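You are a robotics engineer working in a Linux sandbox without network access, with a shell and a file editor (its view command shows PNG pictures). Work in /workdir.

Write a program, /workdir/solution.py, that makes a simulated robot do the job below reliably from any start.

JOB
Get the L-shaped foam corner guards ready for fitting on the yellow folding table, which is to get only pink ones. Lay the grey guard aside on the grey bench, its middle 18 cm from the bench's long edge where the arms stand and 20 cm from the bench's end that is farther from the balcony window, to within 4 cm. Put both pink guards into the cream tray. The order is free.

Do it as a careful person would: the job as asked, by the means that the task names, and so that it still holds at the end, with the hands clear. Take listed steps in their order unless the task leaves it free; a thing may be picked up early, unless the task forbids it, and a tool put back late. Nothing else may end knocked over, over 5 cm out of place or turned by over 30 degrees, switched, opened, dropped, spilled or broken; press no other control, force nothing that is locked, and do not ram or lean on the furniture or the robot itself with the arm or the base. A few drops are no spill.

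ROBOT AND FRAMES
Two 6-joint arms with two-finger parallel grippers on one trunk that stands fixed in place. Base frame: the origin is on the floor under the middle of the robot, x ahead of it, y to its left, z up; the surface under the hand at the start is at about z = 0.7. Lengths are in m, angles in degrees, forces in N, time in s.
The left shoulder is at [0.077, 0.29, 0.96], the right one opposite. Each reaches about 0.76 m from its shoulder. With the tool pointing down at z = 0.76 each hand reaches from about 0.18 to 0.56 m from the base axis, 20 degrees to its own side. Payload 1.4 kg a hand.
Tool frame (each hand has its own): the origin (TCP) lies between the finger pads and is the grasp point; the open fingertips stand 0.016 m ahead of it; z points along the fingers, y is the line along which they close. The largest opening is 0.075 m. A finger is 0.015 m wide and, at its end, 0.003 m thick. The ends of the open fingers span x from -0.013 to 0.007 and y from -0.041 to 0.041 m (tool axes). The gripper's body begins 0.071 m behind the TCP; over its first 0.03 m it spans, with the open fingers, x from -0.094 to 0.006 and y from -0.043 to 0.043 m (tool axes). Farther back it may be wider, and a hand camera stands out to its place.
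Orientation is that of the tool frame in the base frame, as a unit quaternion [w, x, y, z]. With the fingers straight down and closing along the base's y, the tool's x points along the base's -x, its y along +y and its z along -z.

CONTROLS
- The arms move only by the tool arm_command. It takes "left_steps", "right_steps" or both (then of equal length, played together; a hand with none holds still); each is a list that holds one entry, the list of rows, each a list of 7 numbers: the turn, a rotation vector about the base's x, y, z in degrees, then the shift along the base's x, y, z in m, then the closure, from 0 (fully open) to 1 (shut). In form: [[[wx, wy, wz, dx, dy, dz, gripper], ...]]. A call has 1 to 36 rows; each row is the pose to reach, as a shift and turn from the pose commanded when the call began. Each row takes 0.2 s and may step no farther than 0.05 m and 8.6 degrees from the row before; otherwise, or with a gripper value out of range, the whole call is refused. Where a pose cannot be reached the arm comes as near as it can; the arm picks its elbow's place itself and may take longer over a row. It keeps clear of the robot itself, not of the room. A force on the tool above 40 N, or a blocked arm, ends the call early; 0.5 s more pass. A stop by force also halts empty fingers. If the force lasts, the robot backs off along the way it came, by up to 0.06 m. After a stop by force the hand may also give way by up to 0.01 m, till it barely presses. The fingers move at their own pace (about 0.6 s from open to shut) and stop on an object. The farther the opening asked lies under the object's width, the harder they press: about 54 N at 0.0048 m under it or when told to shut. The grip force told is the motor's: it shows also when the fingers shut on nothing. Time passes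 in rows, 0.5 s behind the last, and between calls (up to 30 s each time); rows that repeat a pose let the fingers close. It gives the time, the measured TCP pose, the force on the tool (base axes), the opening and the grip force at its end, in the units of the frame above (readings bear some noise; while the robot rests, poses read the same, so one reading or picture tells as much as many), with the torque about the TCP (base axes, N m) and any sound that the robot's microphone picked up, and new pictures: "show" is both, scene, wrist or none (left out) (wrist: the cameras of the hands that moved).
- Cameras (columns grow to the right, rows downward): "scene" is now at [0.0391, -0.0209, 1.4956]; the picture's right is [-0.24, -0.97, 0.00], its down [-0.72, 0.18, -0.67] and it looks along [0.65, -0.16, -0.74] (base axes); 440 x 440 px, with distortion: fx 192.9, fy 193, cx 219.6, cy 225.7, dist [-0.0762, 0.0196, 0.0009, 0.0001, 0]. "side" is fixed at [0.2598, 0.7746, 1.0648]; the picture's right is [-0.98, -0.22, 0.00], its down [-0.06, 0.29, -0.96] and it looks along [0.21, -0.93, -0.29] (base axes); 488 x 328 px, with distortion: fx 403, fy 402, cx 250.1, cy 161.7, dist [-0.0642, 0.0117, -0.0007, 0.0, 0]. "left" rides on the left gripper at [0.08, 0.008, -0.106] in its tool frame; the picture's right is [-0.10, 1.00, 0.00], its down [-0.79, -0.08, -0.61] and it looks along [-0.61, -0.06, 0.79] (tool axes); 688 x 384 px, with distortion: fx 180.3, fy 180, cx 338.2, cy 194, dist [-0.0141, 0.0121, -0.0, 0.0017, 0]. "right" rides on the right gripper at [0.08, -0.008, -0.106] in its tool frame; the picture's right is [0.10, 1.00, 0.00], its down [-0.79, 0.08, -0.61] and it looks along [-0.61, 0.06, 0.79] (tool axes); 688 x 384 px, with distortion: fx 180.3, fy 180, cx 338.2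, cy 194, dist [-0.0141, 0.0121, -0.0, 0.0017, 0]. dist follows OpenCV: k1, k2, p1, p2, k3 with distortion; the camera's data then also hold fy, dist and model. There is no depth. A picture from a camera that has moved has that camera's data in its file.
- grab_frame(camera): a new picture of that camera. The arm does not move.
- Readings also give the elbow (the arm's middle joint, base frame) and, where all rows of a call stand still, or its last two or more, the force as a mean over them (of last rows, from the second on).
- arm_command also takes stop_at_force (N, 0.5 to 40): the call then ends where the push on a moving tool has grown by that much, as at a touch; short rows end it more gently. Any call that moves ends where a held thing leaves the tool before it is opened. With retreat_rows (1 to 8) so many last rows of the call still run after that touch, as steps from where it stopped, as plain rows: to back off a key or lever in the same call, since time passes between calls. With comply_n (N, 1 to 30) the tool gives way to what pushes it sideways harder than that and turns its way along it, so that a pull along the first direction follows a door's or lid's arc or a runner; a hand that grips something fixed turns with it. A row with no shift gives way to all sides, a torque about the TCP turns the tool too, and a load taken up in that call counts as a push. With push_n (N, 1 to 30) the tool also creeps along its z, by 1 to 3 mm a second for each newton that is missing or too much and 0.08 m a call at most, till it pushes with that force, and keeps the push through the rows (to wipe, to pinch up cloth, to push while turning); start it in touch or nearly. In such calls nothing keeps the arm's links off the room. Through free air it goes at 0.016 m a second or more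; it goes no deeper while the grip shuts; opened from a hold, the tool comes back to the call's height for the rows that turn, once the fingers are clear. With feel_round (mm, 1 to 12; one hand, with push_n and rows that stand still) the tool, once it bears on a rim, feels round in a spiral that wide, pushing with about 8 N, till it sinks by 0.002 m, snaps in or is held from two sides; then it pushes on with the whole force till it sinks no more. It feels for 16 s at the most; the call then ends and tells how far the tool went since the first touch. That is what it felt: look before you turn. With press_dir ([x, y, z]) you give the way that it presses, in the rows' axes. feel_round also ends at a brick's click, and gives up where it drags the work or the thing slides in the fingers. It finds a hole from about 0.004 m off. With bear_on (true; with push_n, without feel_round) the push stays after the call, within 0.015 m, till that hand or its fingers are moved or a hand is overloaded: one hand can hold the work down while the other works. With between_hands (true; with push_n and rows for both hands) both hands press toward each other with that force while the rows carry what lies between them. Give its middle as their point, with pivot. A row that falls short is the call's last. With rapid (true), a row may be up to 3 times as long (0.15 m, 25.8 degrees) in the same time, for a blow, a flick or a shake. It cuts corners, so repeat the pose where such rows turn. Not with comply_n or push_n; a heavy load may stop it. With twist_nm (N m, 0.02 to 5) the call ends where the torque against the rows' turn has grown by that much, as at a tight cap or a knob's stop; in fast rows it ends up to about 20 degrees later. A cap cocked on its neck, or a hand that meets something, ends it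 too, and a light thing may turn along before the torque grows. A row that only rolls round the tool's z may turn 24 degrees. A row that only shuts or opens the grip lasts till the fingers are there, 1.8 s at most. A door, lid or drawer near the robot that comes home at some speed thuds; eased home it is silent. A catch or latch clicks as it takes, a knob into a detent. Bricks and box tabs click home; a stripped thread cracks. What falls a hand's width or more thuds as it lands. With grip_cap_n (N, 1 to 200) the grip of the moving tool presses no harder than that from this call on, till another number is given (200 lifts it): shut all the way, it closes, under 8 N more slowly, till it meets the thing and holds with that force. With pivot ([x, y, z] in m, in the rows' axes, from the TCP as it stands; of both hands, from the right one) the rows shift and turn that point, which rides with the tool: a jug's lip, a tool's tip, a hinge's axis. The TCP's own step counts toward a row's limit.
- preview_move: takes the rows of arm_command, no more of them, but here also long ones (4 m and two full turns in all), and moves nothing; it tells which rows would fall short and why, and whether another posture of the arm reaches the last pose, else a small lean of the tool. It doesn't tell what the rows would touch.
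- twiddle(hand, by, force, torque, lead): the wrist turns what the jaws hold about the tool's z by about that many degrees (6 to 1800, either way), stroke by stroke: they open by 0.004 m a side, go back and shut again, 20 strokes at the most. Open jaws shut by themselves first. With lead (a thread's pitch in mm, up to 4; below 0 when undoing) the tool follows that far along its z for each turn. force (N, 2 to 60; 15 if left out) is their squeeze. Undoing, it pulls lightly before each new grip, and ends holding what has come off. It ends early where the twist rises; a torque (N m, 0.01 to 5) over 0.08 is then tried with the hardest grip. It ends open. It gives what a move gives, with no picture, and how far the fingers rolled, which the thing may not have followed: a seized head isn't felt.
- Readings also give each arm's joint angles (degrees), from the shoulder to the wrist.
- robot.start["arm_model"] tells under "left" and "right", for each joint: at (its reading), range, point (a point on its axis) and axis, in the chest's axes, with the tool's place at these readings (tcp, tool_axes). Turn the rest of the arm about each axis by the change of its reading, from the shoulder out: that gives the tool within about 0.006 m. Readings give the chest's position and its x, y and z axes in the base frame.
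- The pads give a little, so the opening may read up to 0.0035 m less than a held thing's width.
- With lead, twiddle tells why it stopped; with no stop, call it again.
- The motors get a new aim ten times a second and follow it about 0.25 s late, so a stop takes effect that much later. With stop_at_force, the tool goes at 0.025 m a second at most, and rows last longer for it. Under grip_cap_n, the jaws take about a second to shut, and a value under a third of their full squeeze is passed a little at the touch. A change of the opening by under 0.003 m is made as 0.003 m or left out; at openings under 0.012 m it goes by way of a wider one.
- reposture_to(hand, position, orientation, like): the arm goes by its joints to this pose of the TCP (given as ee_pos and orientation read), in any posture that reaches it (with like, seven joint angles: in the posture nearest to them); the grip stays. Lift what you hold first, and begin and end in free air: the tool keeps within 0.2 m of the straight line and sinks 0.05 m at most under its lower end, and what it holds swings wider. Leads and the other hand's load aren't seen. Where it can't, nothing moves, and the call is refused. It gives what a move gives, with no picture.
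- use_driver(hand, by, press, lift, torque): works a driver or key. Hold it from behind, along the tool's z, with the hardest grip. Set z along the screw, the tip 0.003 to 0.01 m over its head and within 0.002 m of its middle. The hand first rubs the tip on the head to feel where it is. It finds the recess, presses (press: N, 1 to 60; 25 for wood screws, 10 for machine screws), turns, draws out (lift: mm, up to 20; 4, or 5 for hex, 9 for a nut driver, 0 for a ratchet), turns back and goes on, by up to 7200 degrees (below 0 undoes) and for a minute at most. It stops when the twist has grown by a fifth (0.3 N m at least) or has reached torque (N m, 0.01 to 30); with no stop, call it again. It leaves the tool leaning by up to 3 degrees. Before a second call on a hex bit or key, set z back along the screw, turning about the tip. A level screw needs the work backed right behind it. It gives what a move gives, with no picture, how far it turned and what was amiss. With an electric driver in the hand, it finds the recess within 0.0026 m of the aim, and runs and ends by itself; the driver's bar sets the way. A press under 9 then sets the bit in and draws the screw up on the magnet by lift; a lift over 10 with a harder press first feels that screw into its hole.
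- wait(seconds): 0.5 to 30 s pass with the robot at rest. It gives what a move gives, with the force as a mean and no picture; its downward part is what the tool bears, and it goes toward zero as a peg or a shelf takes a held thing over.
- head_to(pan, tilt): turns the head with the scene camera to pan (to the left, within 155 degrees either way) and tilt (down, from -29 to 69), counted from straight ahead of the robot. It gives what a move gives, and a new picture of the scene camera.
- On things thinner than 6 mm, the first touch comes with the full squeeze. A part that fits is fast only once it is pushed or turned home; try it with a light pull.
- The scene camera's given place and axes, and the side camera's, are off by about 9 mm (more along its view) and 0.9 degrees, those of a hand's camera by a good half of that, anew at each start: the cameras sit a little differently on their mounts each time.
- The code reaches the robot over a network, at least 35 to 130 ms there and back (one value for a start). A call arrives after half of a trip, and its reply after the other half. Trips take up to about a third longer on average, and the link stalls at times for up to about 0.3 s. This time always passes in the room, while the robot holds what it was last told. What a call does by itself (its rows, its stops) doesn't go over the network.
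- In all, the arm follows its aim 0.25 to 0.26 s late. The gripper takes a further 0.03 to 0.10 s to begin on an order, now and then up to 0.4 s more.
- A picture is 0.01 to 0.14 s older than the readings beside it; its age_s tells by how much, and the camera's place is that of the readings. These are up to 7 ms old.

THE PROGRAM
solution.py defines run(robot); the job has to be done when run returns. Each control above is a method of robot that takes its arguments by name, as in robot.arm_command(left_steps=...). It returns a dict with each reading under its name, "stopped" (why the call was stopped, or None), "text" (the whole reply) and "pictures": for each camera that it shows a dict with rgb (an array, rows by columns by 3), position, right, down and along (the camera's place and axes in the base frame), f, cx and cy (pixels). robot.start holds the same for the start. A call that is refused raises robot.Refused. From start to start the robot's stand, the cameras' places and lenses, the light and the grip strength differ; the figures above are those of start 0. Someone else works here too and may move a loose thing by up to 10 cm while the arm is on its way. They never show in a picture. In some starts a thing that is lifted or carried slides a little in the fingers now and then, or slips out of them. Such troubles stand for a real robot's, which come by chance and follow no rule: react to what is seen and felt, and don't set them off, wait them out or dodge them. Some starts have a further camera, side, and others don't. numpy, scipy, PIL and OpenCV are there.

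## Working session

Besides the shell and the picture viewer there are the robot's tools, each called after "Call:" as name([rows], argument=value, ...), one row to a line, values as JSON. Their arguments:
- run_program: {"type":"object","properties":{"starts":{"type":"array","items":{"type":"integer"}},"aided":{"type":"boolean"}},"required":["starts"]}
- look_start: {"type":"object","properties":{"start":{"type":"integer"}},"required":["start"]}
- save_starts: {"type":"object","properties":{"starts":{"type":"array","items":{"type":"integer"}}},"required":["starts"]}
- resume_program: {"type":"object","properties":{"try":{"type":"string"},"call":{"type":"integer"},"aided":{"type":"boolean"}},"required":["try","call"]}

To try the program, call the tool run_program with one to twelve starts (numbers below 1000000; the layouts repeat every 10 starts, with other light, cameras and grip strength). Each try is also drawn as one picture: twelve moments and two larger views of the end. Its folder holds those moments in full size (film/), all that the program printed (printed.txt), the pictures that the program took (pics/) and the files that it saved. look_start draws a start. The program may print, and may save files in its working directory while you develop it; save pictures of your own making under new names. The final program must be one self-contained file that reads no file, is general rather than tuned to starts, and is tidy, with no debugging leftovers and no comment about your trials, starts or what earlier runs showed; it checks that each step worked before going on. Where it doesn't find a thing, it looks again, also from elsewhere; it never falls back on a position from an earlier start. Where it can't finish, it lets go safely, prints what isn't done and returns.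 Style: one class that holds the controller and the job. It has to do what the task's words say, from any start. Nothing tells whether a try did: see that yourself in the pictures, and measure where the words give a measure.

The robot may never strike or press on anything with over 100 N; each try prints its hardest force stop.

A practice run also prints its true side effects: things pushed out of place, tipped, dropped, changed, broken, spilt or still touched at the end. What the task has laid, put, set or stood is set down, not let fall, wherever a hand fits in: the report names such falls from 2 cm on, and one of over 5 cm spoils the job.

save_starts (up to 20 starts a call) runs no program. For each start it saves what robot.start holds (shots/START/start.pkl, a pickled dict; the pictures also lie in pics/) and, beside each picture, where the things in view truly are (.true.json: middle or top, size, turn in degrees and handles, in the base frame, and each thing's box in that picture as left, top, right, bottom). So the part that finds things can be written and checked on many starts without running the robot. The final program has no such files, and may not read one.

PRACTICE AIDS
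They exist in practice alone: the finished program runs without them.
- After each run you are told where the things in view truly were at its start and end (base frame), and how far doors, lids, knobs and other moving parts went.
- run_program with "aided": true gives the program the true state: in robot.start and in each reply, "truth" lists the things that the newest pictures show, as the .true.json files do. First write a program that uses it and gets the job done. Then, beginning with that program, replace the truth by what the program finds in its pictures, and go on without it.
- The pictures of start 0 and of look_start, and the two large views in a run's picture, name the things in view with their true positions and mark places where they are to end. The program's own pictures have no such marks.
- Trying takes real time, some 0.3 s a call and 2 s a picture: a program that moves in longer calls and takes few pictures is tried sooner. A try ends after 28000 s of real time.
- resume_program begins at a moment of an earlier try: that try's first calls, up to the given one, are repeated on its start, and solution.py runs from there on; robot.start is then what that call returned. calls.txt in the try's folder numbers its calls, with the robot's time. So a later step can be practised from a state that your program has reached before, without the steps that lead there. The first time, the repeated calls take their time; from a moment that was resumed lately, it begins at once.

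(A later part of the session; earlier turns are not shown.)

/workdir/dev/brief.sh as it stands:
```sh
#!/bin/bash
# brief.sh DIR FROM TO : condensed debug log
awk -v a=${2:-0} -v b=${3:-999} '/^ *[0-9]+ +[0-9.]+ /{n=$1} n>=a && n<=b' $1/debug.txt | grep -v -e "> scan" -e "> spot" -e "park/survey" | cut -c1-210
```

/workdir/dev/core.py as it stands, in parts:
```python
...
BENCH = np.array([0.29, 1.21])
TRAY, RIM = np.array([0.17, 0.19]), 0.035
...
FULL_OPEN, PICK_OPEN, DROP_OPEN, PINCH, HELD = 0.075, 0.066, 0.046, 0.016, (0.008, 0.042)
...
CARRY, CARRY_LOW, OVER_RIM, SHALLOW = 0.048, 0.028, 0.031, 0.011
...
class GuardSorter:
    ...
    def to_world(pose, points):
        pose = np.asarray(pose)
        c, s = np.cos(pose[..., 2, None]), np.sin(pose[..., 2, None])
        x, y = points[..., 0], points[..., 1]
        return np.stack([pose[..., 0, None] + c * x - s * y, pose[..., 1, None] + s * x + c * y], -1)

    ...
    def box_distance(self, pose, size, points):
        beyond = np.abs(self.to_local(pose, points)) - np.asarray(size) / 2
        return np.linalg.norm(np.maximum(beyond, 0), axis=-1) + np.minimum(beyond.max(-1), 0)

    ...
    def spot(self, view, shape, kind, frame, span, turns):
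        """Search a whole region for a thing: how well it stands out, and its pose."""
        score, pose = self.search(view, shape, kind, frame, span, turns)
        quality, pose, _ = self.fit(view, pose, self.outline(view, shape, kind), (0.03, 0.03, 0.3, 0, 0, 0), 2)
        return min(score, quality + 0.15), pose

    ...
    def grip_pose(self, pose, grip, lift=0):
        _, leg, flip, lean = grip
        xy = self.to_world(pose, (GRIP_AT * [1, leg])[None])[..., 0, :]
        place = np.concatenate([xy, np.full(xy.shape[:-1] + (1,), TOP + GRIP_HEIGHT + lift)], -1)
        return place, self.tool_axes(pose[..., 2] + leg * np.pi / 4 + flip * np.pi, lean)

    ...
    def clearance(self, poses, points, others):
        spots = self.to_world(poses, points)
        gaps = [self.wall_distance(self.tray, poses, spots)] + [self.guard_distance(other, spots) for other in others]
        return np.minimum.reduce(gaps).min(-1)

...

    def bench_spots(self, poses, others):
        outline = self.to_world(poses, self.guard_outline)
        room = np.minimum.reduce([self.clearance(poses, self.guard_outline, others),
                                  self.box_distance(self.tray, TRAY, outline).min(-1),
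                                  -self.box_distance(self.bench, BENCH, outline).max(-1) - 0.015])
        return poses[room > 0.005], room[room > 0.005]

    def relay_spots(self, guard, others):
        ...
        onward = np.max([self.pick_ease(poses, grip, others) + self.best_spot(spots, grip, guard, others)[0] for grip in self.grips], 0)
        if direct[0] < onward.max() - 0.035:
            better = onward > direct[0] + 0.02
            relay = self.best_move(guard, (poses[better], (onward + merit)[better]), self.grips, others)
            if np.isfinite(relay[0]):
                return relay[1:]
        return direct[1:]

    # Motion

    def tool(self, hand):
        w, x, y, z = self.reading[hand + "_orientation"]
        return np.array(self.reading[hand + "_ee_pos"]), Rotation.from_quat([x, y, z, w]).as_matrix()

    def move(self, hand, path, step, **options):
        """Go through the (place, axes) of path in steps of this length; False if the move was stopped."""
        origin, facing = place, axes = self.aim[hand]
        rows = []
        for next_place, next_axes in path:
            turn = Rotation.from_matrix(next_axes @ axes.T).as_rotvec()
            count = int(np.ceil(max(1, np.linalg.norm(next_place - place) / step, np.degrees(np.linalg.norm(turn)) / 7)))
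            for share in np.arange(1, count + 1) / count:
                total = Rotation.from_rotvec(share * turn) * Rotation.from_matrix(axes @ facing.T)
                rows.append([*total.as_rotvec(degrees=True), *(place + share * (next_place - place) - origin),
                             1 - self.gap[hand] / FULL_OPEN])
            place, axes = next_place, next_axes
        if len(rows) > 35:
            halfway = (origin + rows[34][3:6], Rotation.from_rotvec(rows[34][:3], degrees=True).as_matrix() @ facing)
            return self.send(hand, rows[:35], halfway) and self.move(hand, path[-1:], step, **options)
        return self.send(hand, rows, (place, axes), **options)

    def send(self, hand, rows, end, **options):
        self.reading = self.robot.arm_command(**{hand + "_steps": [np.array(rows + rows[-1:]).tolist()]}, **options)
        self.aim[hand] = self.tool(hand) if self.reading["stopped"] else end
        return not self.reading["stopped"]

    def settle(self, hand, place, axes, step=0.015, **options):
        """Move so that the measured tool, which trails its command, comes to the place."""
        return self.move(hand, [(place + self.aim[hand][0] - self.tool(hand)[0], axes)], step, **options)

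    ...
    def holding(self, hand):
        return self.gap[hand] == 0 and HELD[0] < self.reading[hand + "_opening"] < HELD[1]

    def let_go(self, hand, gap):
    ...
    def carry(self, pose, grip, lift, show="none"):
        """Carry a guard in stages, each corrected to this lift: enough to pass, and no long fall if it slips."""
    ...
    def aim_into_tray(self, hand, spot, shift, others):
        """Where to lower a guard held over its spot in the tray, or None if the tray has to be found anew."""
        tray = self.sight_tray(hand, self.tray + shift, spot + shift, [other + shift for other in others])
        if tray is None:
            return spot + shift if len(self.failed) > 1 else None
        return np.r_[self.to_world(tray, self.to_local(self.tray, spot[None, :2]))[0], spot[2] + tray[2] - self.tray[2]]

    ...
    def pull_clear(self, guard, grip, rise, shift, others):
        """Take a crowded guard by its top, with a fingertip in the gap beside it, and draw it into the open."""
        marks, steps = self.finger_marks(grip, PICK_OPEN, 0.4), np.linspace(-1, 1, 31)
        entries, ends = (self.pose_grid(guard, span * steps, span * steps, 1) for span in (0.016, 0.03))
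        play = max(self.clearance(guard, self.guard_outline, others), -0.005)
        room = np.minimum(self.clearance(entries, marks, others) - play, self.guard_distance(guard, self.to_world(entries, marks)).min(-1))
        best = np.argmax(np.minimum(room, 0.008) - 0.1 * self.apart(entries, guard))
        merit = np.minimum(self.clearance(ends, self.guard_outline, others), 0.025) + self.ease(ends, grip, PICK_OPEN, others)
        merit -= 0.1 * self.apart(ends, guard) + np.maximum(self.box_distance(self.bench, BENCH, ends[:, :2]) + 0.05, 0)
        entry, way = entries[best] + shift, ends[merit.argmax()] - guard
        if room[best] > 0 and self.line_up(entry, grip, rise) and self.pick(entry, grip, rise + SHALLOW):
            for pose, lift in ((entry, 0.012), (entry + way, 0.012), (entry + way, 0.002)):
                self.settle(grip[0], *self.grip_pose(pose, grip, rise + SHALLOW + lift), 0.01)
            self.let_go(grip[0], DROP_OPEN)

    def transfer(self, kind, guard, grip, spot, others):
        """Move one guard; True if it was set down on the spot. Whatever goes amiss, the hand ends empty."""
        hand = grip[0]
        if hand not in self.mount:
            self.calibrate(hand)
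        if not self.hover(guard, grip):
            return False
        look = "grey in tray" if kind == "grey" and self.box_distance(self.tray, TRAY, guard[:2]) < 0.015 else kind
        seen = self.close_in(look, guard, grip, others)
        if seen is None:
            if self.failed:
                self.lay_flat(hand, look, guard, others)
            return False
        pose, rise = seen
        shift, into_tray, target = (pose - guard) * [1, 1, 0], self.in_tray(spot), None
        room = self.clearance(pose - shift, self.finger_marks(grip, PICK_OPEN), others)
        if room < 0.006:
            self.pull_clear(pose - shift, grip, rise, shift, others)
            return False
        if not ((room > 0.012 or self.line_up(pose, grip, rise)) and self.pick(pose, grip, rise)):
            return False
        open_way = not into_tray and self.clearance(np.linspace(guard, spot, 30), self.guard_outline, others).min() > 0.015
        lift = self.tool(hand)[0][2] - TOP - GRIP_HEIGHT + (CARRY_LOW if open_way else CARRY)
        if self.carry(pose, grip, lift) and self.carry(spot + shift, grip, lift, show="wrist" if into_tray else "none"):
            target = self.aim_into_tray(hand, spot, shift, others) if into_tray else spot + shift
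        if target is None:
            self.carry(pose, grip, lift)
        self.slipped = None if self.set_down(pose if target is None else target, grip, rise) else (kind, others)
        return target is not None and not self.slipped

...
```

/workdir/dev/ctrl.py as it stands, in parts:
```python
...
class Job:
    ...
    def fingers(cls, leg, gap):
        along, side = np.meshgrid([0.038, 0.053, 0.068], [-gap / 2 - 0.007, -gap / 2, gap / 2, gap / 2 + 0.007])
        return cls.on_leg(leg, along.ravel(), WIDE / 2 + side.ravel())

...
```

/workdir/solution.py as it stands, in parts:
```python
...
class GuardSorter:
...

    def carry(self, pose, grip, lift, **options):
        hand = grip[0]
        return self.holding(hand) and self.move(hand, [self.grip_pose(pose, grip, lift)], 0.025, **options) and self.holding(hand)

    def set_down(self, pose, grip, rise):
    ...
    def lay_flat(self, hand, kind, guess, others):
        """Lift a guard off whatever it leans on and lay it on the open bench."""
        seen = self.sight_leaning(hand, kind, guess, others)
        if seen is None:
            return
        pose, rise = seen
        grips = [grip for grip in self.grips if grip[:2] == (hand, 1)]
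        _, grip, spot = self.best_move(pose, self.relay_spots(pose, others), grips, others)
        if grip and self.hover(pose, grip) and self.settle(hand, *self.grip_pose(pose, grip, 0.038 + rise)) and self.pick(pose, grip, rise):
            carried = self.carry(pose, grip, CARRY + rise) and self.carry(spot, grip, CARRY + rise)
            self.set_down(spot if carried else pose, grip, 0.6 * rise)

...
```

```bash
cd /workdir && cp dev/final_v7.py dev/core.py && python - <<'EOF'
p='dev/core.py'
s=open(p).read()
def rep(old,new):
    global s
    assert s.count(old)==1,old
    s=s.replace(old,new)

a=s.index("    def move(self, hand, path"); b=s.index("    def settle(self")
s=s[:a]+'''    def move(self, hand, path, step, **options):
        """Go through the (place, axes) of path in steps of this length; False if the move was stopped."""
        stops = [self.aim[hand]]
        for place, axes in path:
            start, facing = stops[-1]
            turn = Rotation.from_matrix(axes @ facing.T).as_rotvec()
            count = int(np.ceil(max(1, np.linalg.norm(place - start) / step, np.degrees(np.linalg.norm(turn)) / 7)))
            stops += [(start + share * (place - start), Rotation.from_rotvec(share * turn).as_matrix() @ facing)
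                      for share in np.arange(1, count) / count] + [(place, axes)]
        return all(self.send(hand, stops[first:first + 35], **options) for first in range(1, len(stops), 35))

    def send(self, hand, stops, **options):
        origin, facing = self.aim[hand]
        rows = [[*Rotation.from_matrix(axes @ facing.T).as_rotvec(degrees=True), *(place - origin), 1 - self.gap[hand] / FULL_OPEN]
                for place, axes in stops + stops[-1:]]
        self.reading = self.robot.arm_command(**{hand + "_steps": [np.array(rows).tolist()]}, **options)
        self.aim[hand] = self.tool(hand) if self.reading["stopped"] else stops[-1]
        return not self.reading["stopped"]

'''+s[b:]

rep('''        return self.gap[hand] == 0 and HELD[0] < self.reading[hand + "_opening"] < HELD[1]
''','''        lost = "left the tool" in (self.reading["stopped"] or "")
        return self.gap[hand] == 0 and not lost and HELD[0] < self.reading[hand + "_opening"] < HELD[1]
''')

rep('''    def bench_spots(self, poses, others):
        outline = self.to_world(poses, self.guard_outline)
        room = np.minimum.reduce([self.clearance(poses, self.guard_outline, others),
                                  self.box_distance(self.tray, TRAY, outline).min(-1),
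                                  -self.box_distance(self.bench, BENCH, outline).max(-1) - 0.015])
        return poses[room > 0.005], room[room > 0.005]
''','''    def open_room(self, poses, others):
        """How far a guard at these poses keeps from the other guards and outside the tray."""
        outside = self.box_distance(self.tray, TRAY, self.to_world(poses, self.guard_outline)).min(-1)
        return np.minimum(self.clearance(poses, self.guard_outline, others), outside)

    def bench_spots(self, poses, others):
        inside = -self.box_distance(self.bench, BENCH, self.to_world(poses, self.guard_outline)).max(-1)
        room = np.minimum(self.open_room(poses, others), inside - 0.015)
        return poses[room > 0.005], room[room > 0.005]
''')

rep('''    # Motion
''','''    def route(self, guard, spot, others):
        """The two halves of a carry, as lists of (pose, lift).

        The guard goes high only to pass the rim or another guard, so that elsewhere a slip is no long fall.
        """
        poses = np.linspace(guard, np.r_[spot[:2], np.unwrap([guard[2], spot[2]])[1]], 60)
        tight = np.flatnonzero(self.open_room(poses, others) < 0.018)
        if not len(tight):
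            return [(guard, CARRY_LOW)], [(spot, CARRY_LOW)]
        first, last = poses[tight[[0, -1]]]
        before = [(guard, CARRY_LOW), (first, CARRY_LOW)] if tight[0] > 0 else []
        after = [(last, CARRY_LOW), (spot, CARRY_LOW)] if tight[-1] < len(poses) - 1 else []
        return before + [(first, CARRY)], [(last, CARRY)] + after

    # Motion
''')

rep('''    def carry(self, pose, grip, lift, **options):
        hand = grip[0]
        return self.holding(hand) and self.move(hand, [self.grip_pose(pose, grip, lift)], 0.025, **options) and self.holding(hand)
''','''    def carry(self, way, grip, rise, shift=0, step=0.025, **options):
        """Take a guard through the (pose, lift) of way; True if it arrives in the fingers."""
        path = [self.grip_pose(pose + shift, grip, rise + lift) for pose, lift in way]
        return self.holding(grip[0]) and self.move(grip[0], path, step, **options) and self.holding(grip[0])
''')
rep("def carry(self, way, grip, rise, shift=0, step=0.025, **options)","def carry(self, way, grip, rise, shift=0, **options)")
rep("self.move(grip[0], path, step, **options)","self.move(grip[0], path, 0.025, **options)")
rep('''            carried = self.carry(pose, grip, CARRY + rise) and self.carry(spot, grip, CARRY + rise)
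''','''            carried = self.carry([(pose, CARRY)], grip, rise) and self.carry([(spot, CARRY)], grip, rise)
''')
rep('''                self.settle(grip[0], *self.grip_pose(pose, grip, rise + SHALLOW + lift), 0.01)
''','''                if self.holding(grip[0]):
                    self.settle(grip[0], *self.grip_pose(pose, grip, rise + SHALLOW + lift), 0.01)
''')
rep('''        open_way = not into_tray and self.clearance(np.linspace(guard, spot, 30), self.guard_outline, others).min() > 0.015
        lift = rise + (CARRY_LOW if open_way else CARRY)
        if self.carry(pose, grip, lift) and self.carry(spot + shift, grip, lift, show="wrist" if into_tray else "none"):
            target = self.aim_into_tray(hand, spot, shift, others) if into_tray else spot + shift
        if target is None:
            self.carry(pose, grip, lift)
''','''        up, over = self.route(pose - shift, spot, others)
        if self.carry(up, grip, rise, shift) and self.carry(over, grip, rise, shift, show="wrist" if into_tray else "none"):
            target = self.aim_into_tray(hand, spot, shift, others) if into_tray else spot + shift
        if target is None:
            self.carry([(pose, CARRY)], grip, rise)
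''')
open(p,'w').write(s)
EOF
cat dev/core.py dev/wrap.py > solution.py; python -c "import solution"; diff dev/final_v7.py dev/core.py | grep -c .
```

```text
98
```

Call:
run_program(starts=[200,201,202,203,204,205,207,14143,27181,145], aided=true)

```text
start 200: the program ran to its end; ended at 145 s after 61 calls; force stops 0; side effects: none; picture: runs/041_start200/film.png
truly, at the start (base frame, m): spare corner guard middle [0.512, -0.08, 0.719], turned -90.0 degrees; grey bench top [0.465, 0.105, 0.7], turned -90.0 degrees; corner guard middle [0.492, 0.12, 0.717], turned -90.0 degrees; guard tray middle [0.49, -0.08, 0.717], turned -90.0 degrees; corner guard middle [0.512, 0.28, 0.717], turned -90.0 degrees
truly, at the end (base frame, m): spare corner guard middle [0.497, -0.3, 0.717], turned -94.0 degrees; grey bench top [0.465, 0.105, 0.7], turned -90.0 degrees; corner guard middle [0.454, -0.038, 0.719], turned -46.0 degrees; guard tray middle [0.49, -0.08, 0.717], turned -90.0 degrees; corner guard middle [0.466, -0.124, 0.719], turned -38.0 degrees
truly, parts that move: inner table legs turns from 0 (shut) to 60 (open) degrees: -0 at the start, -0 to -0 on the way, -0 at the end
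Done: the grey guard lies aside and both pink guards are in the tray.

start 201: the program ran to its end; ended at 151 s after 59 calls; force stops 0; side effects: none; picture: runs/041_start201/film.png
truly, at the start (base frame, m): spare corner guard middle [0.562, -0.08, 0.719], turned -90.0 degrees; grey bench top [0.515, 0.105, 0.7], turned -90.0 degrees; corner guard middle [0.542, 0.12, 0.717], turned -90.0 degrees; guard tray middle [0.54, -0.08, 0.717], turned -90.0 degrees; corner guard middle [0.562, 0.28, 0.717], turned -90.0 degrees
truly, at the end (base frame, m): spare corner guard middle [0.552, -0.292, 0.717], turned -74.0 degrees; grey bench top [0.515, 0.105, 0.7], turned -90.0 degrees; corner guard middle [0.497, -0.041, 0.719], turned -124.0 degrees; guard tray middle [0.54, -0.08, 0.717], turned -90.0 degrees; corner guard middle [0.556, -0.11, 0.719], turned -55.0 degrees
Done: the grey guard lies aside and both pink guards are in the tray.

start 202: the program ran to its end; ended at 143 s after 59 calls; force stops 0; side effects: none; picture: runs/041_start202/film.png
truly, at the start (base frame, m): spare corner guard middle [0.512, -0.13, 0.719], turned -90.0 degrees; grey bench top [0.465, 0.055, 0.7], turned -90.0 degrees; corner guard middle [0.492, 0.07, 0.717], turned -90.0 degrees; guard tray middle [0.49, -0.13, 0.717], turned -90.0 degrees; corner guard middle [0.512, 0.23, 0.717], turned -90.0 degrees
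truly, at the end (base frame, m): spare corner guard middle [0.502, -0.36, 0.717], turned -92.0 degrees; grey bench top [0.465, 0.055, 0.7], turned -90.0 degrees; corner guard middle [0.457, -0.092, 0.719], turned -104.0 degrees; guard tray middle [0.49, -0.13, 0.717], turned -90.0 degrees; corner guard middle [0.519, -0.159, 0.719], turned -88.0 degrees
truly, parts that move: spray bottle trigger turns from 0 (shut) to 20 (open) degrees: -0 at the start, -0 to -0 on the way, -0 at the end
Done: the grey guard lies aside and both pink guards are in the tray.

start 203: the program ran to its end; ended at 115 s after 47 calls; force stops 0; side effects: none; picture: runs/041_start203/film.png
truly, at the start (base frame, m): spare corner guard middle [0.512, -0.08, 0.719], turned -90.0 degrees; grey bench top [0.465, 0.105, 0.7], turned -90.0 degrees; corner guard middle [0.492, 0.12, 0.717], turned -90.0 degrees; guard tray middle [0.49, -0.08, 0.717], turned -90.0 degrees; corner guard middle [0.512, 0.28, 0.717], turned -90.0 degrees
truly, at the end (base frame, m): spare corner guard middle [0.496, -0.3, 0.717], turned -88.0 degrees; grey bench top [0.465, 0.105, 0.7], turned -90.0 degrees; corner guard middle [0.447, -0.036, 0.719], turned -47.0 degrees; guard tray middle [0.49, -0.08, 0.717], turned -90.0 degrees; corner guard middle [0.462, -0.118, 0.719], turned -149.0 degrees
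truly, parts that move: inner table legs turns from 0 (shut) to 60 (open) degrees: -0 at the start, -0 to -0 on the way, -0 at the end
Done: the grey guard lies aside and both pink guards are in the tray.

start 204: the program ran to its end; ended at 152 s after 60 calls; force stops 0; side effects: none; picture: runs/041_start204/film.png
truly, at the start (base frame, m): spare corner guard middle [0.562, -0.08, 0.719], turned -90.0 degrees; grey bench top [0.515, 0.105, 0.7], turned -90.0 degrees; corner guard middle [0.542, 0.12, 0.717], turned -90.0 degrees; guard tray middle [0.54, -0.08, 0.717], turned -90.0 degrees; corner guard middle [0.562, 0.28, 0.717], turned -90.0 degrees
truly, at the end (base frame, m): spare corner guard middle [0.55, -0.291, 0.717], turned -86.0 degrees; grey bench top [0.515, 0.105, 0.7], turned -90.0 degrees; corner guard middle [0.499, -0.04, 0.719], turned -133.0 degrees; guard tray middle [0.54, -0.08, 0.717], turned -90.0 degrees; corner guard middle [0.566, -0.102, 0.719], turned -89.0 degrees
Done: the grey guard lies aside and both pink guards are in the tray.

start 205: the program ran to its end; ended at 290 s after 111 calls; force stops 0; side effects: none; picture: runs/041_start205/film.png
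truly, at the start (base frame, m): spare corner guard middle [0.512, -0.13, 0.719], turned -90.0 degrees; grey bench top [0.465, 0.055, 0.7], turned -90.0 degrees; corner guard middle [0.492, 0.07, 0.717], turned -90.0 degrees; guard tray middle [0.49, -0.13, 0.717], turned -90.0 degrees; corner guard middle [0.512, 0.23, 0.717], turned -90.0 degrees
truly, at the end (base frame, m): spare corner guard middle [0.504, -0.337, 0.717], turned -83.0 degrees; grey bench top [0.465, 0.055, 0.7], turned -90.0 degrees; corner guard middle [0.483, -0.078, 0.719], turned -148.0 degrees; guard tray middle [0.499, -0.115, 0.717], turned -100.0 degrees; corner guard middle [0.555, -0.09, 0.729], turned -114.0 degrees
truly, parts that move: inner table legs turns from 0 (shut) to 60 (open) degrees: -0 at the start, -0 to -0 on the way, -0 at the end
Not done: a guard that slipped was not set down anew.

start 207: the program ran to its end; ended at 146 s after 60 calls; force stops 0; side effects: none; picture: runs/041_start207/film.png
truly, at the start (base frame, m): spare corner guard middle [0.562, -0.08, 0.719], turned -90.0 degrees; grey bench top [0.515, 0.105, 0.7], turned -90.0 degrees; corner guard middle [0.542, 0.12, 0.717], turned -90.0 degrees; guard tray middle [0.54, -0.08, 0.717], turned -90.0 degrees; corner guard middle [0.562, 0.28, 0.717], turned -90.0 degrees
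truly, at the end (base frame, m): spare corner guard middle [0.546, -0.296, 0.717], turned -87.0 degrees; grey bench top [0.515, 0.105, 0.7], turned -90.0 degrees; corner guard middle [0.497, -0.04, 0.719], turned -132.0 degrees; guard tray middle [0.539, -0.08, 0.717], turned -90.0 degrees; corner guard middle [0.565, -0.105, 0.719], turned -86.0 degrees
Done: the grey guard lies aside and both pink guards are in the tray.

start 14143: the program ran to its end; ended at 115 s after 47 calls; force stops 0; side effects: none; picture: runs/041_start14143/film.png
truly, at the start (base frame, m): spare corner guard middle [0.512, -0.08, 0.719], turned -90.0 degrees; grey bench top [0.465, 0.105, 0.7], turned -90.0 degrees; corner guard middle [0.492, 0.12, 0.717], turned -90.0 degrees; guard tray middle [0.49, -0.08, 0.717], turned -90.0 degrees; corner guard middle [0.512, 0.28, 0.717], turned -90.0 degrees
truly, at the end (base frame, m): spare corner guard middle [0.498, -0.297, 0.717], turned -85.0 degrees; grey bench top [0.465, 0.105, 0.7], turned -90.0 degrees; corner guard middle [0.451, -0.037, 0.719], turned -46.0 degrees; guard tray middle [0.49, -0.08, 0.717], turned -90.0 degrees; corner guard middle [0.457, -0.115, 0.719], turned -149.0 degrees
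Done: the grey guard lies aside and both pink guards are in the tray.

start 27181: the program ran to its end; ended at 145 s after 60 calls; force stops 0; side effects: none; picture: runs/041_start27181/film.png
truly, at the start (base frame, m): spare corner guard middle [0.562, -0.08, 0.719], turned -90.0 degrees; grey bench top [0.515, 0.105, 0.7], turned -90.0 degrees; corner guard middle [0.542, 0.12, 0.717], turned -90.0 degrees; guard tray middle [0.54, -0.08, 0.717], turned -90.0 degrees; corner guard middle [0.562, 0.28, 0.717], turned -90.0 degrees
truly, at the end (base frame, m): spare corner guard middle [0.549, -0.294, 0.717], turned -88.0 degrees; grey bench top [0.515, 0.105, 0.7], turned -90.0 degrees; corner guard middle [0.494, -0.042, 0.719], turned -132.0 degrees; guard tray middle [0.54, -0.08, 0.717], turned -90.0 degrees; corner guard middle [0.57, -0.1, 0.719], turned -89.0 degrees
truly, parts that move: inner table legs turns from 0 (shut) to 60 (open) degrees: -0 at the start, -0 to -0 on the way, -0 at the end
Done: the grey guard lies aside and both pink guards are in the tray.

start 145: the program ran to its end; ended at 312 s after 125 calls; force stops 0; side effects: guard on the floor; picture: runs/041_start145/film.png
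truly, at the start (base frame, m): spare corner guard middle [0.512, -0.13, 0.719], turned -90.0 degrees; grey bench top [0.465, 0.055, 0.7], turned -90.0 degrees; corner guard middle [0.492, 0.07, 0.717], turned -90.0 degrees; guard tray middle [0.49, -0.13, 0.717], turned -90.0 degrees; corner guard middle [0.512, 0.23, 0.717], turned -90.0 degrees
truly, at the end (base frame, m): spare corner guard middle [0.499, -0.329, 0.717], turned -83.0 degrees; grey bench top [0.465, 0.055, 0.7], turned -90.0 degrees; corner guard middle [0.32, -0.547, 0.017], turned 69.0 degrees; guard tray middle [0.499, -0.128, 0.717], turned -90.0 degrees; corner guard middle [0.456, -0.085, 0.719], turned -132.0 degrees
truly, parts that move: inner table legs turns from 0 (shut) to 60 (open) degrees: -0 at the start, -0 to -0 on the way, -0 at the end; outer table legs turns from 0 (shut) to 120 (open) degrees: -0 at the start, -0 to -0 on the way, -0 at the end
Not done: a pink guard was not found.
```

```bash
cd /workdir && grep -c "left the tool" runs/041*/debug.txt; bash dev/brief.sh runs/041_start145 17 125 | grep -v -e hover/ -e line_up/ -e "TEXT" -e "spare" | cut -c1-175
```

```text
runs/041_start14143/debug.txt:0
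runs/041_start145/debug.txt:2
runs/041_start200/debug.txt:0
runs/041_start201/debug.txt:0
runs/041_start202/debug.txt:0
runs/041_start203/debug.txt:0
runs/041_start204/debug.txt:0
runs/041_start205/debug.txt:4
runs/041_start207/debug.txt:0
runs/041_start27181/debug.txt:0
 17   39.6 <genexpr>/park        right  [ 0.2196 -0.5476  0.9488] [-0.8, 1.9, -1.5] 0.0458 0.0 
 18   40.7 head_to {'pan': -8, 'tilt': 55}
      truth corner guard [0.492, 0.07, 0.717] 0.0 90
      truth guard tray [0.49, -0.13, 0.717] 0.0 0
      truth corner guard [0.512, 0.23, 0.717] 0.0 90
      > survey bench [0.4622 0.0664 0.1] tray [0.4878 -0.1231 0.8] grey [0.4984 -0.3212 9.0] pinks ([0.4919 0.0778 1.5], [0.5121 0.2391 1.2]) offset [-7. -2.  0.]
      > next_move (pink, [0.4919 0.0778 1.5], (left, -1, 0, 30), [0.4621 -0.0734 315.8])
 19   49.8 <genexpr>/calibrate   left   [0.4083 0.102  0.9008] [-3.5, 3.0, -0.6] 0.0661 0.1 
      > calibrate [1.  2.6 3.2]
 20   52.2 <genexpr>/hover       left   [0.4589 0.0765 0.8478] [-4.5, 1.7, 0.9] 0.0661 0.1 
 21   53.4 <genexpr>/hover       left   [0.4826 0.0639 0.8082] [-3.6, 1.6, 0.7] 0.0661 0.0 
      > sight_guard guess [0.4919 0.0778 1.5] -> ([0.4918 0.0689 1.7], 0.003)
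 22   55.6 <genexpr>/close_in    left   [0.5047 0.0455 0.766 ] [-3.9, 3.5, 0.8] 0.0661 0.0 
      > sight_guard guess [0.4918 0.0689 1.7] -> ([0.4889 0.0644 1.9], 0.003)
 23   57.6 <genexpr>/pick        left   [0.5057 0.0372 0.733 ] [-0.6, -0.5, 1.2] 0.0661 0.0 
 24   58.6 <genexpr>/pick        left   [0.4978 0.0408 0.7251] [1.6, -0.5, 0.4] 0.0661 0.0 
 25   62.5 <genexpr>/set_gap     left   [0.4973 0.0408 0.7239] [-0.6, 1.9, -1.0] 0.028 7.7 
      > pick True aim [0.5004 0.0396 0.7284]
 26   64.5 <genexpr>/carry       left   [0.4821 0.0022 0.7815] [1.2, -1.1, -2.8] 0.0262 5.4 
 27   66.3 <genexpr>/carry       left   [ 0.4528 -0.1101  0.7993] [-6.8, 6.9, 0.6] 0.0248 6.4 
      > sight_tray guess [0.4849 -0.1365 0.8] -> [0.4856 -0.1332 1.9]
 28   70.5 <genexpr>/set_down    left   [ 0.4491 -0.1108  0.7711] [1.1, 0.2, -0.1] 0.0 0.0 stopped in row 3 (left hand): the held thing left the tool; the commanded pose is no
 29   72.1 <genexpr>/set_gap     left   [ 0.4492 -0.1107  0.771 ] [-0.5, -0.1, 0.4] 0.0458 0.0 
      > transfer slipped True
 30   73.3 <genexpr>/park        left   [ 0.4463 -0.1078  0.7873] [-1.0, 0.5, -2.4] 0.0458 0.2 
 31   78.7 <genexpr>/park        left   [0.2188 0.5472 0.9507] [-1.4, -4.1, -3.1] 0.0458 0.2 
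 32   79.8 head_to {'pan': -8, 'tilt': 55}
      truth corner guard [0.44, -0.086, 0.726] 22.0 118
      truth guard tray [0.49, -0.13, 0.717] 0.0 0
      truth corner guard [0.512, 0.23, 0.717] 0.0 90
      > survey bench [0.4624 0.0560 0.1] tray [0.4883 -0.1318 0.4] grey [0.4986 -0.3296 8.3] pinks ([0.5120 0.2297 2.2], [0.4403 -0.0899 210.3]) offset [ -7. -11.   0.]
      > next_move (pink, [0.4403 -0.0899 210.3], (right, 1, 1, 25), [0.4579 -0.0821 225.4])
 33   90.5 <genexpr>/hover       right  [ 0.3982 -0.1393  0.8464] [-3.4, -0.6, 0.4] 0.0658 0.1 
 34   91.7 <genexpr>/hover       right  [ 0.4252 -0.1263  0.808 ] [-3.5, -1.8, 0.1] 0.0658 0.1 
      > sight_guard guess [0.4403 -0.0899 210.3] -> ([0.4386 -0.0824 208.7], 0.003)
 35   93.7 <genexpr>/close_in    right  [ 0.439  -0.1088  0.7659] [-2.7, -2.3, 1.2] 0.0658 0.1 
      > sight_guard guess [0.4386 -0.0824 208.7] -> None
      > sight_leaning guess [0.4403 -0.0899 210.3] -> ([0.4519 -0.0576 121.3], 0.035)
 36  102.3 <genexpr>/hover       right  [ 0.3804 -0.0893  0.8372] [0.1, -1.2, -3.3] 0.0658 0.1 
 37  103.5 <genexpr>/hover       right  [ 0.4033 -0.0731  0.8065] [-3.0, -3.2, 1.3] 0.0658 0.1 
 38  104.7 <genexpr>/lay_flat    right  [ 0.4279 -0.0581  0.7995] [-5.8, -4.5, 0.9] 0.0658 0.0 
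 39  106.1 <genexpr>/pick        right  [ 0.4276 -0.0589  0.763 ] [-0.4, 1.0, 2.0] 0.0658 0.1 
 40  107.1 <genexpr>/pick        right  [ 0.4231 -0.0629  0.7588] [1.8, 2.7, -1.1] 0.0658 0.0 
 41  111.8 <genexpr>/set_gap     right  [ 0.4232 -0.0641  0.758 ] [0.3, 1.6, -0.1] 0.0185 8.7 
 42  113.3 <genexpr>/set_gap     right  [ 0.4232 -0.0641  0.758 ] [0.9, 0.7, 0.5] 0.0658 0.1 
      > pick False aim [ 0.4248 -0.0616  0.7601]
      > transfer slipped True
 43  114.7 <genexpr>/park        right  [ 0.42   -0.0676  0.7925] [-1.0, -0.3, -2.9] 0.0658 0.1 
 44  118.1 <genexpr>/park        right  [ 0.2168 -0.5476  0.9508] [-2.3, 2.9, -1.3] 0.0658 0.0 
 45  119.2 head_to {'pan': -8, 'tilt': 55}
      truth corner guard [0.439, -0.095, 0.726] 22.0 119
      truth guard tray [0.49, -0.13, 0.717] 0.0 0
      truth corner guard [0.512, 0.23, 0.717] 0.0 90
      > survey bench [0.4609 0.0636 0.1] tray [0.4860 -0.1251 0.6] grey [0.4968 -0.3226 8.1] pinks ([0.5094 0.2363 0.9], [0.4396 -0.0923 206.4]) offset [-9. -4.  0.]
      > next_move (pink, [0.4396 -0.0923 206.4], (left, -1, 1, 25), [0.4459 0.0636 210.1])
 46  129.8 <genexpr>/hover       left   [ 0.3833 -0.0393  0.8485] [-4.5, 4.8, 0.7] 0.0658 0.1 
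 47  130.9 <genexpr>/hover       left   [ 0.4032 -0.0604  0.8076] [-1.9, 2.6, 0.9] 0.0658 0.0 
      > sight_guard guess [0.4396 -0.0923 206.4] -> ([0.4488 -0.1190 212.2], -0.006)
 48  133.2 <genexpr>/close_in    left   [ 0.4292 -0.1033  0.7596] [-3.0, 4.5, 1.3] 0.0658 0.1 
      > sight_guard guess [0.4488 -0.1190 212.2] -> ([0.4524 -0.1129 211.1], -0.010)
 49  135.0 <genexpr>/line_up     left   [ 0.4295 -0.0949  0.7848] [0.7, -1.2, -1.9] 0.0658 0.0 
 50  135.9 <genexpr>/line_up     left   [ 0.4322 -0.0926  0.7871] [-2.0, 2.8, -1.3] 0.0658 0.0 
 51  136.9 <genexpr>/line_up     left   [ 0.4335 -0.0952  0.7871] [-2.4, 2.3, 0.3] 0.0658 0.1 
 52  138.1 <genexpr>/line_up     left   [ 0.4349 -0.0966  0.7704] [-1.1, 0.9, 1.8] 0.0658 0.1 
 53  139.1 <genexpr>/line_up     left   [ 0.4326 -0.095   0.7584] [-0.3, -0.3, 1.6] 0.0658 0.0 
 54  140.1 <genexpr>/line_up     left   [ 0.4321 -0.0941  0.7486] [-0.5, -0.1, 1.4] 0.0658 0.1 
      > line_up True aim [ 0.4325 -0.0942  0.7154]
 55  141.3 <genexpr>/pick        left   [ 0.4411 -0.1051  0.7426] [-4.6, 5.1, 5.3] 0.0658 0.2 
      > pick False aim [ 0.4325 -0.0942  0.7264]
      > pull_clear [0.4396 -0.0923 211.1]
      > transfer slipped True
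 56  143.1 <genexpr>/park        left   [ 0.429  -0.0894  0.7905] [-0.8, 0.5, -1.7] 0.0658 0.2 
 57  147.1 <genexpr>/park        left   [0.2196 0.5485 0.9478] [-3.3, -5.2, -2.6] 0.0658 0.2 
 58  148.2 head_to {'pan': -8, 'tilt': 55}
      truth corner guard [0.44, -0.097, 0.726] 16.0 116
      truth guard tray [0.489, -0.13, 0.717] 0.0 0
      truth corner guard [0.512, 0.23, 0.717] 0.0 90
      > survey bench [0.4699 0.0373 0.1] tray [0.4945 -0.1511 0.4] grey [0.5059 -0.3489 8.0] pinks ([0.5182 0.2093 2.0], [0.4473 -0.1211 204.5]) offset [  1. -30.   0.]
      > next_move (pink, [0.4473 -0.1211 204.5], (right, -1, 1, 25), [0.4399 0.0373 210.1])
 59  157.3 <genexpr>/hover       right  [ 0.3791 -0.1262  0.8466] [-3.4, -3.4, -0.1] 0.0658 0.1 
 60  158.5 <genexpr>/hover       right  [ 0.406  -0.1104  0.809 ] [-2.6, -2.3, 0.5] 0.0658 0.2 
      > sight_guard guess [0.4473 -0.1211 204.5] -> ([0.4595 -0.0909 196.6], -0.004)
 61  160.7 <genexpr>/close_in    right  [ 0.447  -0.0695  0.7584] [-0.9, -1.5, 1.4] 0.0658 0.0 
      > sight_guard guess [0.4595 -0.0909 196.6] -> ([0.4569 -0.0905 197.7], -0.002)
 62  162.7 <genexpr>/line_up     right  [ 0.4412 -0.0703  0.791 ] [0.9, 0.2, -2.2] 0.0658 0.0 
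 63  163.7 <genexpr>/line_up     right  [ 0.4464 -0.0657  0.7988] [0.0, -1.0, -1.0] 0.0658 0.1 
 64  164.9 <genexpr>/line_up     right  [ 0.4482 -0.0636  0.7945] [0.4, 0.1, 2.0] 0.0658 0.1 
 65  166.1 <genexpr>/line_up     right  [ 0.4447 -0.0653  0.7735] [1.1, 0.0, 1.7] 0.0658 0.0 
 66  167.0 <genexpr>/line_up     right  [ 0.4438 -0.0675  0.7653] [-0.1, -0.1, 1.8] 0.0658 0.1 
 67  168.1 <genexpr>/line_up     right  [ 0.4429 -0.0676  0.7563] [-1.1, -1.4, 1.5] 0.0658 0.0 
      > line_up True aim [ 0.4449 -0.0667  0.7227]
 68  169.3 <genexpr>/pick        right  [ 0.4486 -0.0649  0.7404] [-3.2, -2.9, 3.2] 0.0658 0.1 
 69  170.3 <genexpr>/pick        right  [ 0.4513 -0.0649  0.7398] [1.6, 2.2, 4.2] 0.0658 0.3 
 70  174.4 <genexpr>/set_gap     right  [ 0.4533 -0.0677  0.74  ] [-0.4, 0.3, 3.5] 0.0224 11.8 
      > pick True aim [ 0.4449 -0.0667  0.7337]
 71  175.6 <genexpr>/pull_clear  right  [ 0.4487 -0.0674  0.7409] [3.8, 1.9, 1.9] 0.0224 11.7 
 72  177.0 <genexpr>/pull_clear  right  [ 0.4559 -0.0812  0.7412] [-4.7, -2.1, 1.9] 0.0224 10.4 
 73  178.2 <genexpr>/pull_clear  right  [ 0.4713 -0.0789  0.7404] [-3.8, -2.4, 3.4] 0.0224 10.6 
 74  179.6 <genexpr>/set_gap     right  [ 0.4722 -0.0783  0.7401] [-3.8, -1.3, 3.6] 0.0462 0.1 
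      > pull_clear [0.4473 -0.1211 197.7]
      > transfer slipped True
 75  181.2 <genexpr>/park        right  [ 0.4656 -0.0837  0.7914] [-0.4, 0.5, -1.9] 0.0462 0.0 
 76  184.8 <genexpr>/park        right  [ 0.2181 -0.5475  0.9483] [-2.5, 5.2, -2.8] 0.0462 0.1 
 77  185.8 head_to {'pan': -8, 'tilt': 55}
      truth corner guard [0.203, -0.551, 0.932] -36.0 129
      truth guard tray [0.499, -0.127, 0.717] -1.0 0
      truth corner guard [0.512, 0.23, 0.717] 0.0 90
 78  188.0 head_to {'pan': -25, 'tilt': 50}
      truth corner guard [0.203, -0.551, 0.932] -37.0 129
      truth guard tray [0.499, -0.127, 0.717] -1.0 0
      truth corner guard [0.512, 0.23, 0.717] 0.0 90
 79  189.7 head_to {'pan': 10, 'tilt': 50}
      truth corner guard [0.203, -0.551, 0.932] -37.0 129
      truth guard tray [0.499, -0.127, 0.717] -1.0 0
      truth corner guard [0.512, 0.23, 0.717] 0.0 90
 80  191.2 head_to {'pan': -8, 'tilt': 42}
      truth corner guard [0.203, -0.551, 0.932] -37.0 130
      truth guard tray [0.499, -0.127, 0.717] -1.0 0
      truth corner guard [0.512, 0.23, 0.717] 0.0 90
 81  192.8 head_to {'pan': -8, 'tilt': 66}
      truth corner guard [0.203, -0.552, 0.932] -37.0 130
      truth guard tray [0.499, -0.127, 0.717] -1.0 0
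      truth corner guard [0.512, 0.23, 0.717] 0.0 90
 82  196.1 <genexpr>/look_with_handright  [ 0.439  -0.1322  0.9003] [-4.2, -2.6, -1.6] 0.0462 0.0 
 83  199.8 <genexpr>/park        right  [ 0.218  -0.5495  0.9479] [-2.1, 3.0, -1.7] 0.0462 0.0 
 84  202.4 <genexpr>/look_with_handright  [ 0.4399 -0.3348  0.8977] [-4.2, -0.3, -0.5] 0.0462 0.0 
 85  205.6 <genexpr>/park        right  [ 0.2187 -0.5466  0.95  ] [-2.3, 3.0, -1.5] 0.0462 0.0 
 86  208.8 <genexpr>/look_with_handleft   [0.4408 0.0686 0.9026] [-4.5, 2.9, 0.0] 0.0658 0.1 
 87  212.7 <genexpr>/park        left   [0.2174 0.5501 0.9493] [-1.5, -3.2, -1.6] 0.0658 0.0 
 88  215.2 <genexpr>/look_with_handleft   [0.4388 0.2647 0.9003] [-3.8, 0.0, -0.7] 0.0658 0.1 
 89  218.4 <genexpr>/park        left   [0.2191 0.5481 0.9519] [-2.0, -3.0, -2.2] 0.0658 0.0 
      > survey bench [0.4828 0.0658 0.1] tray [0.5162 -0.1187 -0.2] grey [0.5186 -0.3193 8.5] pinks ([0.5323 0.2397 2.4]) offset [13. -0.  0.]
      > next_move (pink, [0.5323 0.2397 2.4], (left, 1, 0, 30), [0.4763 -0.0786 314.8])
 90  224.0 <genexpr>/hover       left   [0.4896 0.2691 0.8478] [-5.2, 2.2, -0.5] 0.0658 0.0 
 91  225.2 <genexpr>/hover       left   [0.5169 0.2659 0.8074] [-5.6, 0.6, 0.7] 0.0658 0.1 
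      > sight_guard guess [0.5323 0.2397 2.4] -> ([0.5203 0.2284 3.1], 0.002)
 92  227.4 <genexpr>/close_in    left   [0.5296 0.2566 0.7659] [-5.5, 1.1, 1.6] 0.0658 0.0 
      > sight_guard guess [0.5203 0.2284 3.1] -> ([0.5174 0.2249 2.7], 0.002)
 93  229.3 <genexpr>/pick        left   [0.5336 0.2484 0.7299] [-0.3, 1.5, 1.9] 0.0658 0.0 
 94  230.3 <genexpr>/pick        left   [0.5245 0.2504 0.7223] [2.9, -1.2, 0.0] 0.0658 0.0 
 95  234.3 <genexpr>/set_gap     left   [0.5229 0.2521 0.7205] [-4.5, 0.2, 0.8] 0.028 8.3 
      > pick True aim [0.5268 0.2506 0.7268]
 96  237.7 <genexpr>/carry       left   [0.4972 0.0427 0.7809] [-0.1, -0.2, -2.4] 0.0248 5.3 
 97  239.5 <genexpr>/carry       left   [ 0.4898 -0.0827  0.7969] [0.5, 0.2, -0.3] 0.0248 5.0 
      > sight_tray guess [0.5014 -0.1335 -0.2] -> [0.4967 -0.1353 1.8]
 98  242.3 <genexpr>/set_down    left   [ 0.4814 -0.0867  0.7744] [0.5, -0.6, 1.7] 0.0248 4.9 
 99  243.9 <genexpr>/set_down    left   [ 0.4794 -0.0867  0.7282] [-0.2, 0.3, 1.7] 0.0248 5.0 
100  245.3 <genexpr>/set_gap     left   [ 0.4791 -0.0864  0.7272] [-3.9, 5.1, 1.5] 0.0458 0.2 
      > transfer slipped False
101  247.1 <genexpr>/park        left   [ 0.4744 -0.0805  0.7867] [-0.4, 1.0, -3.3] 0.0458 0.1 
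102  251.3 <genexpr>/park        left   [0.2209 0.5475 0.9502] [-1.1, -2.9, -1.7] 0.0458 0.1 
103  252.5 head_to {'pan': -8, 'tilt': 55}
      truth corner guard [0.203, -0.551, 0.935] -37.0 130
      truth guard tray [0.499, -0.128, 0.717] 0.0 0
      truth corner guard [0.456, -0.085, 0.719] -42.0 90
104  254.6 head_to {'pan': -25, 'tilt': 50}
      truth corner guard [0.203, -0.551, 0.935] -37.0 130
      truth guard tray [0.499, -0.128, 0.717] 0.0 0
      truth corner guard [0.456, -0.085, 0.719] -42.0 90
105  256.4 head_to {'pan': 10, 'tilt': 50}
      truth corner guard [0.203, -0.551, 0.935] -37.0 130
      truth guard tray [0.499, -0.128, 0.717] 0.0 0
      truth corner guard [0.456, -0.085, 0.719] -42.0 90
106  258.0 head_to {'pan': -8, 'tilt': 42}
      truth corner guard [0.203, -0.551, 0.935] -37.0 130
      truth guard tray [0.499, -0.128, 0.717] 0.0 0
      truth corner guard [0.456, -0.085, 0.719] -42.0 90
107  259.6 head_to {'pan': -8, 'tilt': 66}
      truth corner guard [0.203, -0.551, 0.935] -37.0 130
      truth guard tray [0.499, -0.128, 0.717] 0.0 0
      truth corner guard [0.456, -0.085, 0.719] -42.0 90
108  262.9 <genexpr>/look_with_handright  [ 0.4295 -0.1421  0.9011] [-4.5, -2.4, -0.9] 0.0462 0.1 
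109  266.6 <genexpr>/park        right  [ 0.2169 -0.5471  0.9498] [-3.5, 5.7, -4.3] 0.0462 0.0 
      > survey bench [0.4705 0.0560 0.1] tray [0.5038 -0.1300 0.2] grey [0.5059 -0.3310 8.4] pinks ([0.4636 -0.0890 319.8], [0.6227 -0.1862 349.7]) offset [  1. -11.   0.]
      > next_move (pink, [0.6227 -0.1862 349.7], (right, 1, 0, 30), [0.5289 -0.1499 0.2])
110  272.7 <genexpr>/hover       right  [ 0.5886 -0.1737  0.8493] [-7.6, -1.9, -0.3] 0.0661 0.0 
111  273.9 <genexpr>/hover       right  [ 0.6197 -0.1669  0.8076] [-8.3, -1.7, 0.5] 0.0661 0.0 
      > sight_guard guess [0.6227 -0.1862 349.7] -> None
      > transfer slipped False
112  278.1 <genexpr>/park        right  [ 0.2205 -0.5483  0.9505] [0.1, 0.7, -0.1] 0.0661 0.0 
113  279.3 head_to {'pan': -8, 'tilt': 55}
      truth corner guard [0.197, -0.558, 0.934] -36.0 130
      truth guard tray [0.499, -0.128, 0.717] 0.0 0
      truth corner guard [0.456, -0.085, 0.719] -42.0 90
114  281.4 head_to {'pan': -25, 'tilt': 50}
      truth corner guard [0.197, -0.558, 0.934] -36.0 130
      truth guard tray [0.499, -0.128, 0.717] 0.0 0
      truth corner guard [0.456, -0.085, 0.719] -42.0 90
115  283.2 head_to {'pan': 10, 'tilt': 50}
      truth corner guard [0.197, -0.558, 0.934] -36.0 130
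      truth guard tray [0.499, -0.128, 0.717] 0.0 0
      truth corner guard [0.456, -0.085, 0.719] -42.0 90
116  284.8 head_to {'pan': -8, 'tilt': 42}
      truth corner guard [0.197, -0.558, 0.934] -36.0 130
      truth guard tray [0.499, -0.128, 0.717] 0.0 0
      truth corner guard [0.456, -0.085, 0.719] -42.0 90
117  286.4 head_to {'pan': -8, 'tilt': 66}
      truth corner guard [0.197, -0.558, 0.934] -36.0 130
      truth guard tray [0.499, -0.128, 0.717] 0.0 0
      truth corner guard [0.456, -0.085, 0.719] -42.0 90
118  289.7 <genexpr>/look_with_handright  [ 0.4298 -0.1445  0.902 ] [-3.8, -2.3, -0.3] 0.0661 0.0 
119  293.4 <genexpr>/park        right  [ 0.2192 -0.5458  0.9481] [-2.3, 3.3, -2.0] 0.0661 0.2 
120  295.9 <genexpr>/look_with_handright  [ 0.43   -0.3435  0.8988] [-6.8, 1.3, -0.6] 0.0661 0.0 
121  299.1 <genexpr>/park        right  [ 0.2201 -0.5472  0.947 ] [-1.0, 3.3, -1.6] 0.0661 0.0 
122  302.2 <genexpr>/look_with_handleft   [0.4284 0.0544 0.9014] [-2.8, 1.7, 0.1] 0.0458 0.0 
123  306.0 <genexpr>/park        left   [0.2181 0.5473 0.9532] [-2.8, -6.3, -3.5] 0.0458 0.1 
124  308.6 <genexpr>/look_with_handleft   [0.4286 0.2566 0.8994] [-4.3, 0.8, -0.1] 0.0458 0.1 
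125  311.8 <genexpr>/park        left   [0.2202 0.5496 0.9518] [-0.9, -2.0, -1.1] 0.0458 0.0 
      > survey bench [0.4701 0.0553 0.1] tray [0.5035 -0.1299 -0.2] grey [0.5062 -0.3305 8.3] pinks ([0.4631 -0.0903 319.1]) offset [  1. -11.   0.]
      > next_move None
```

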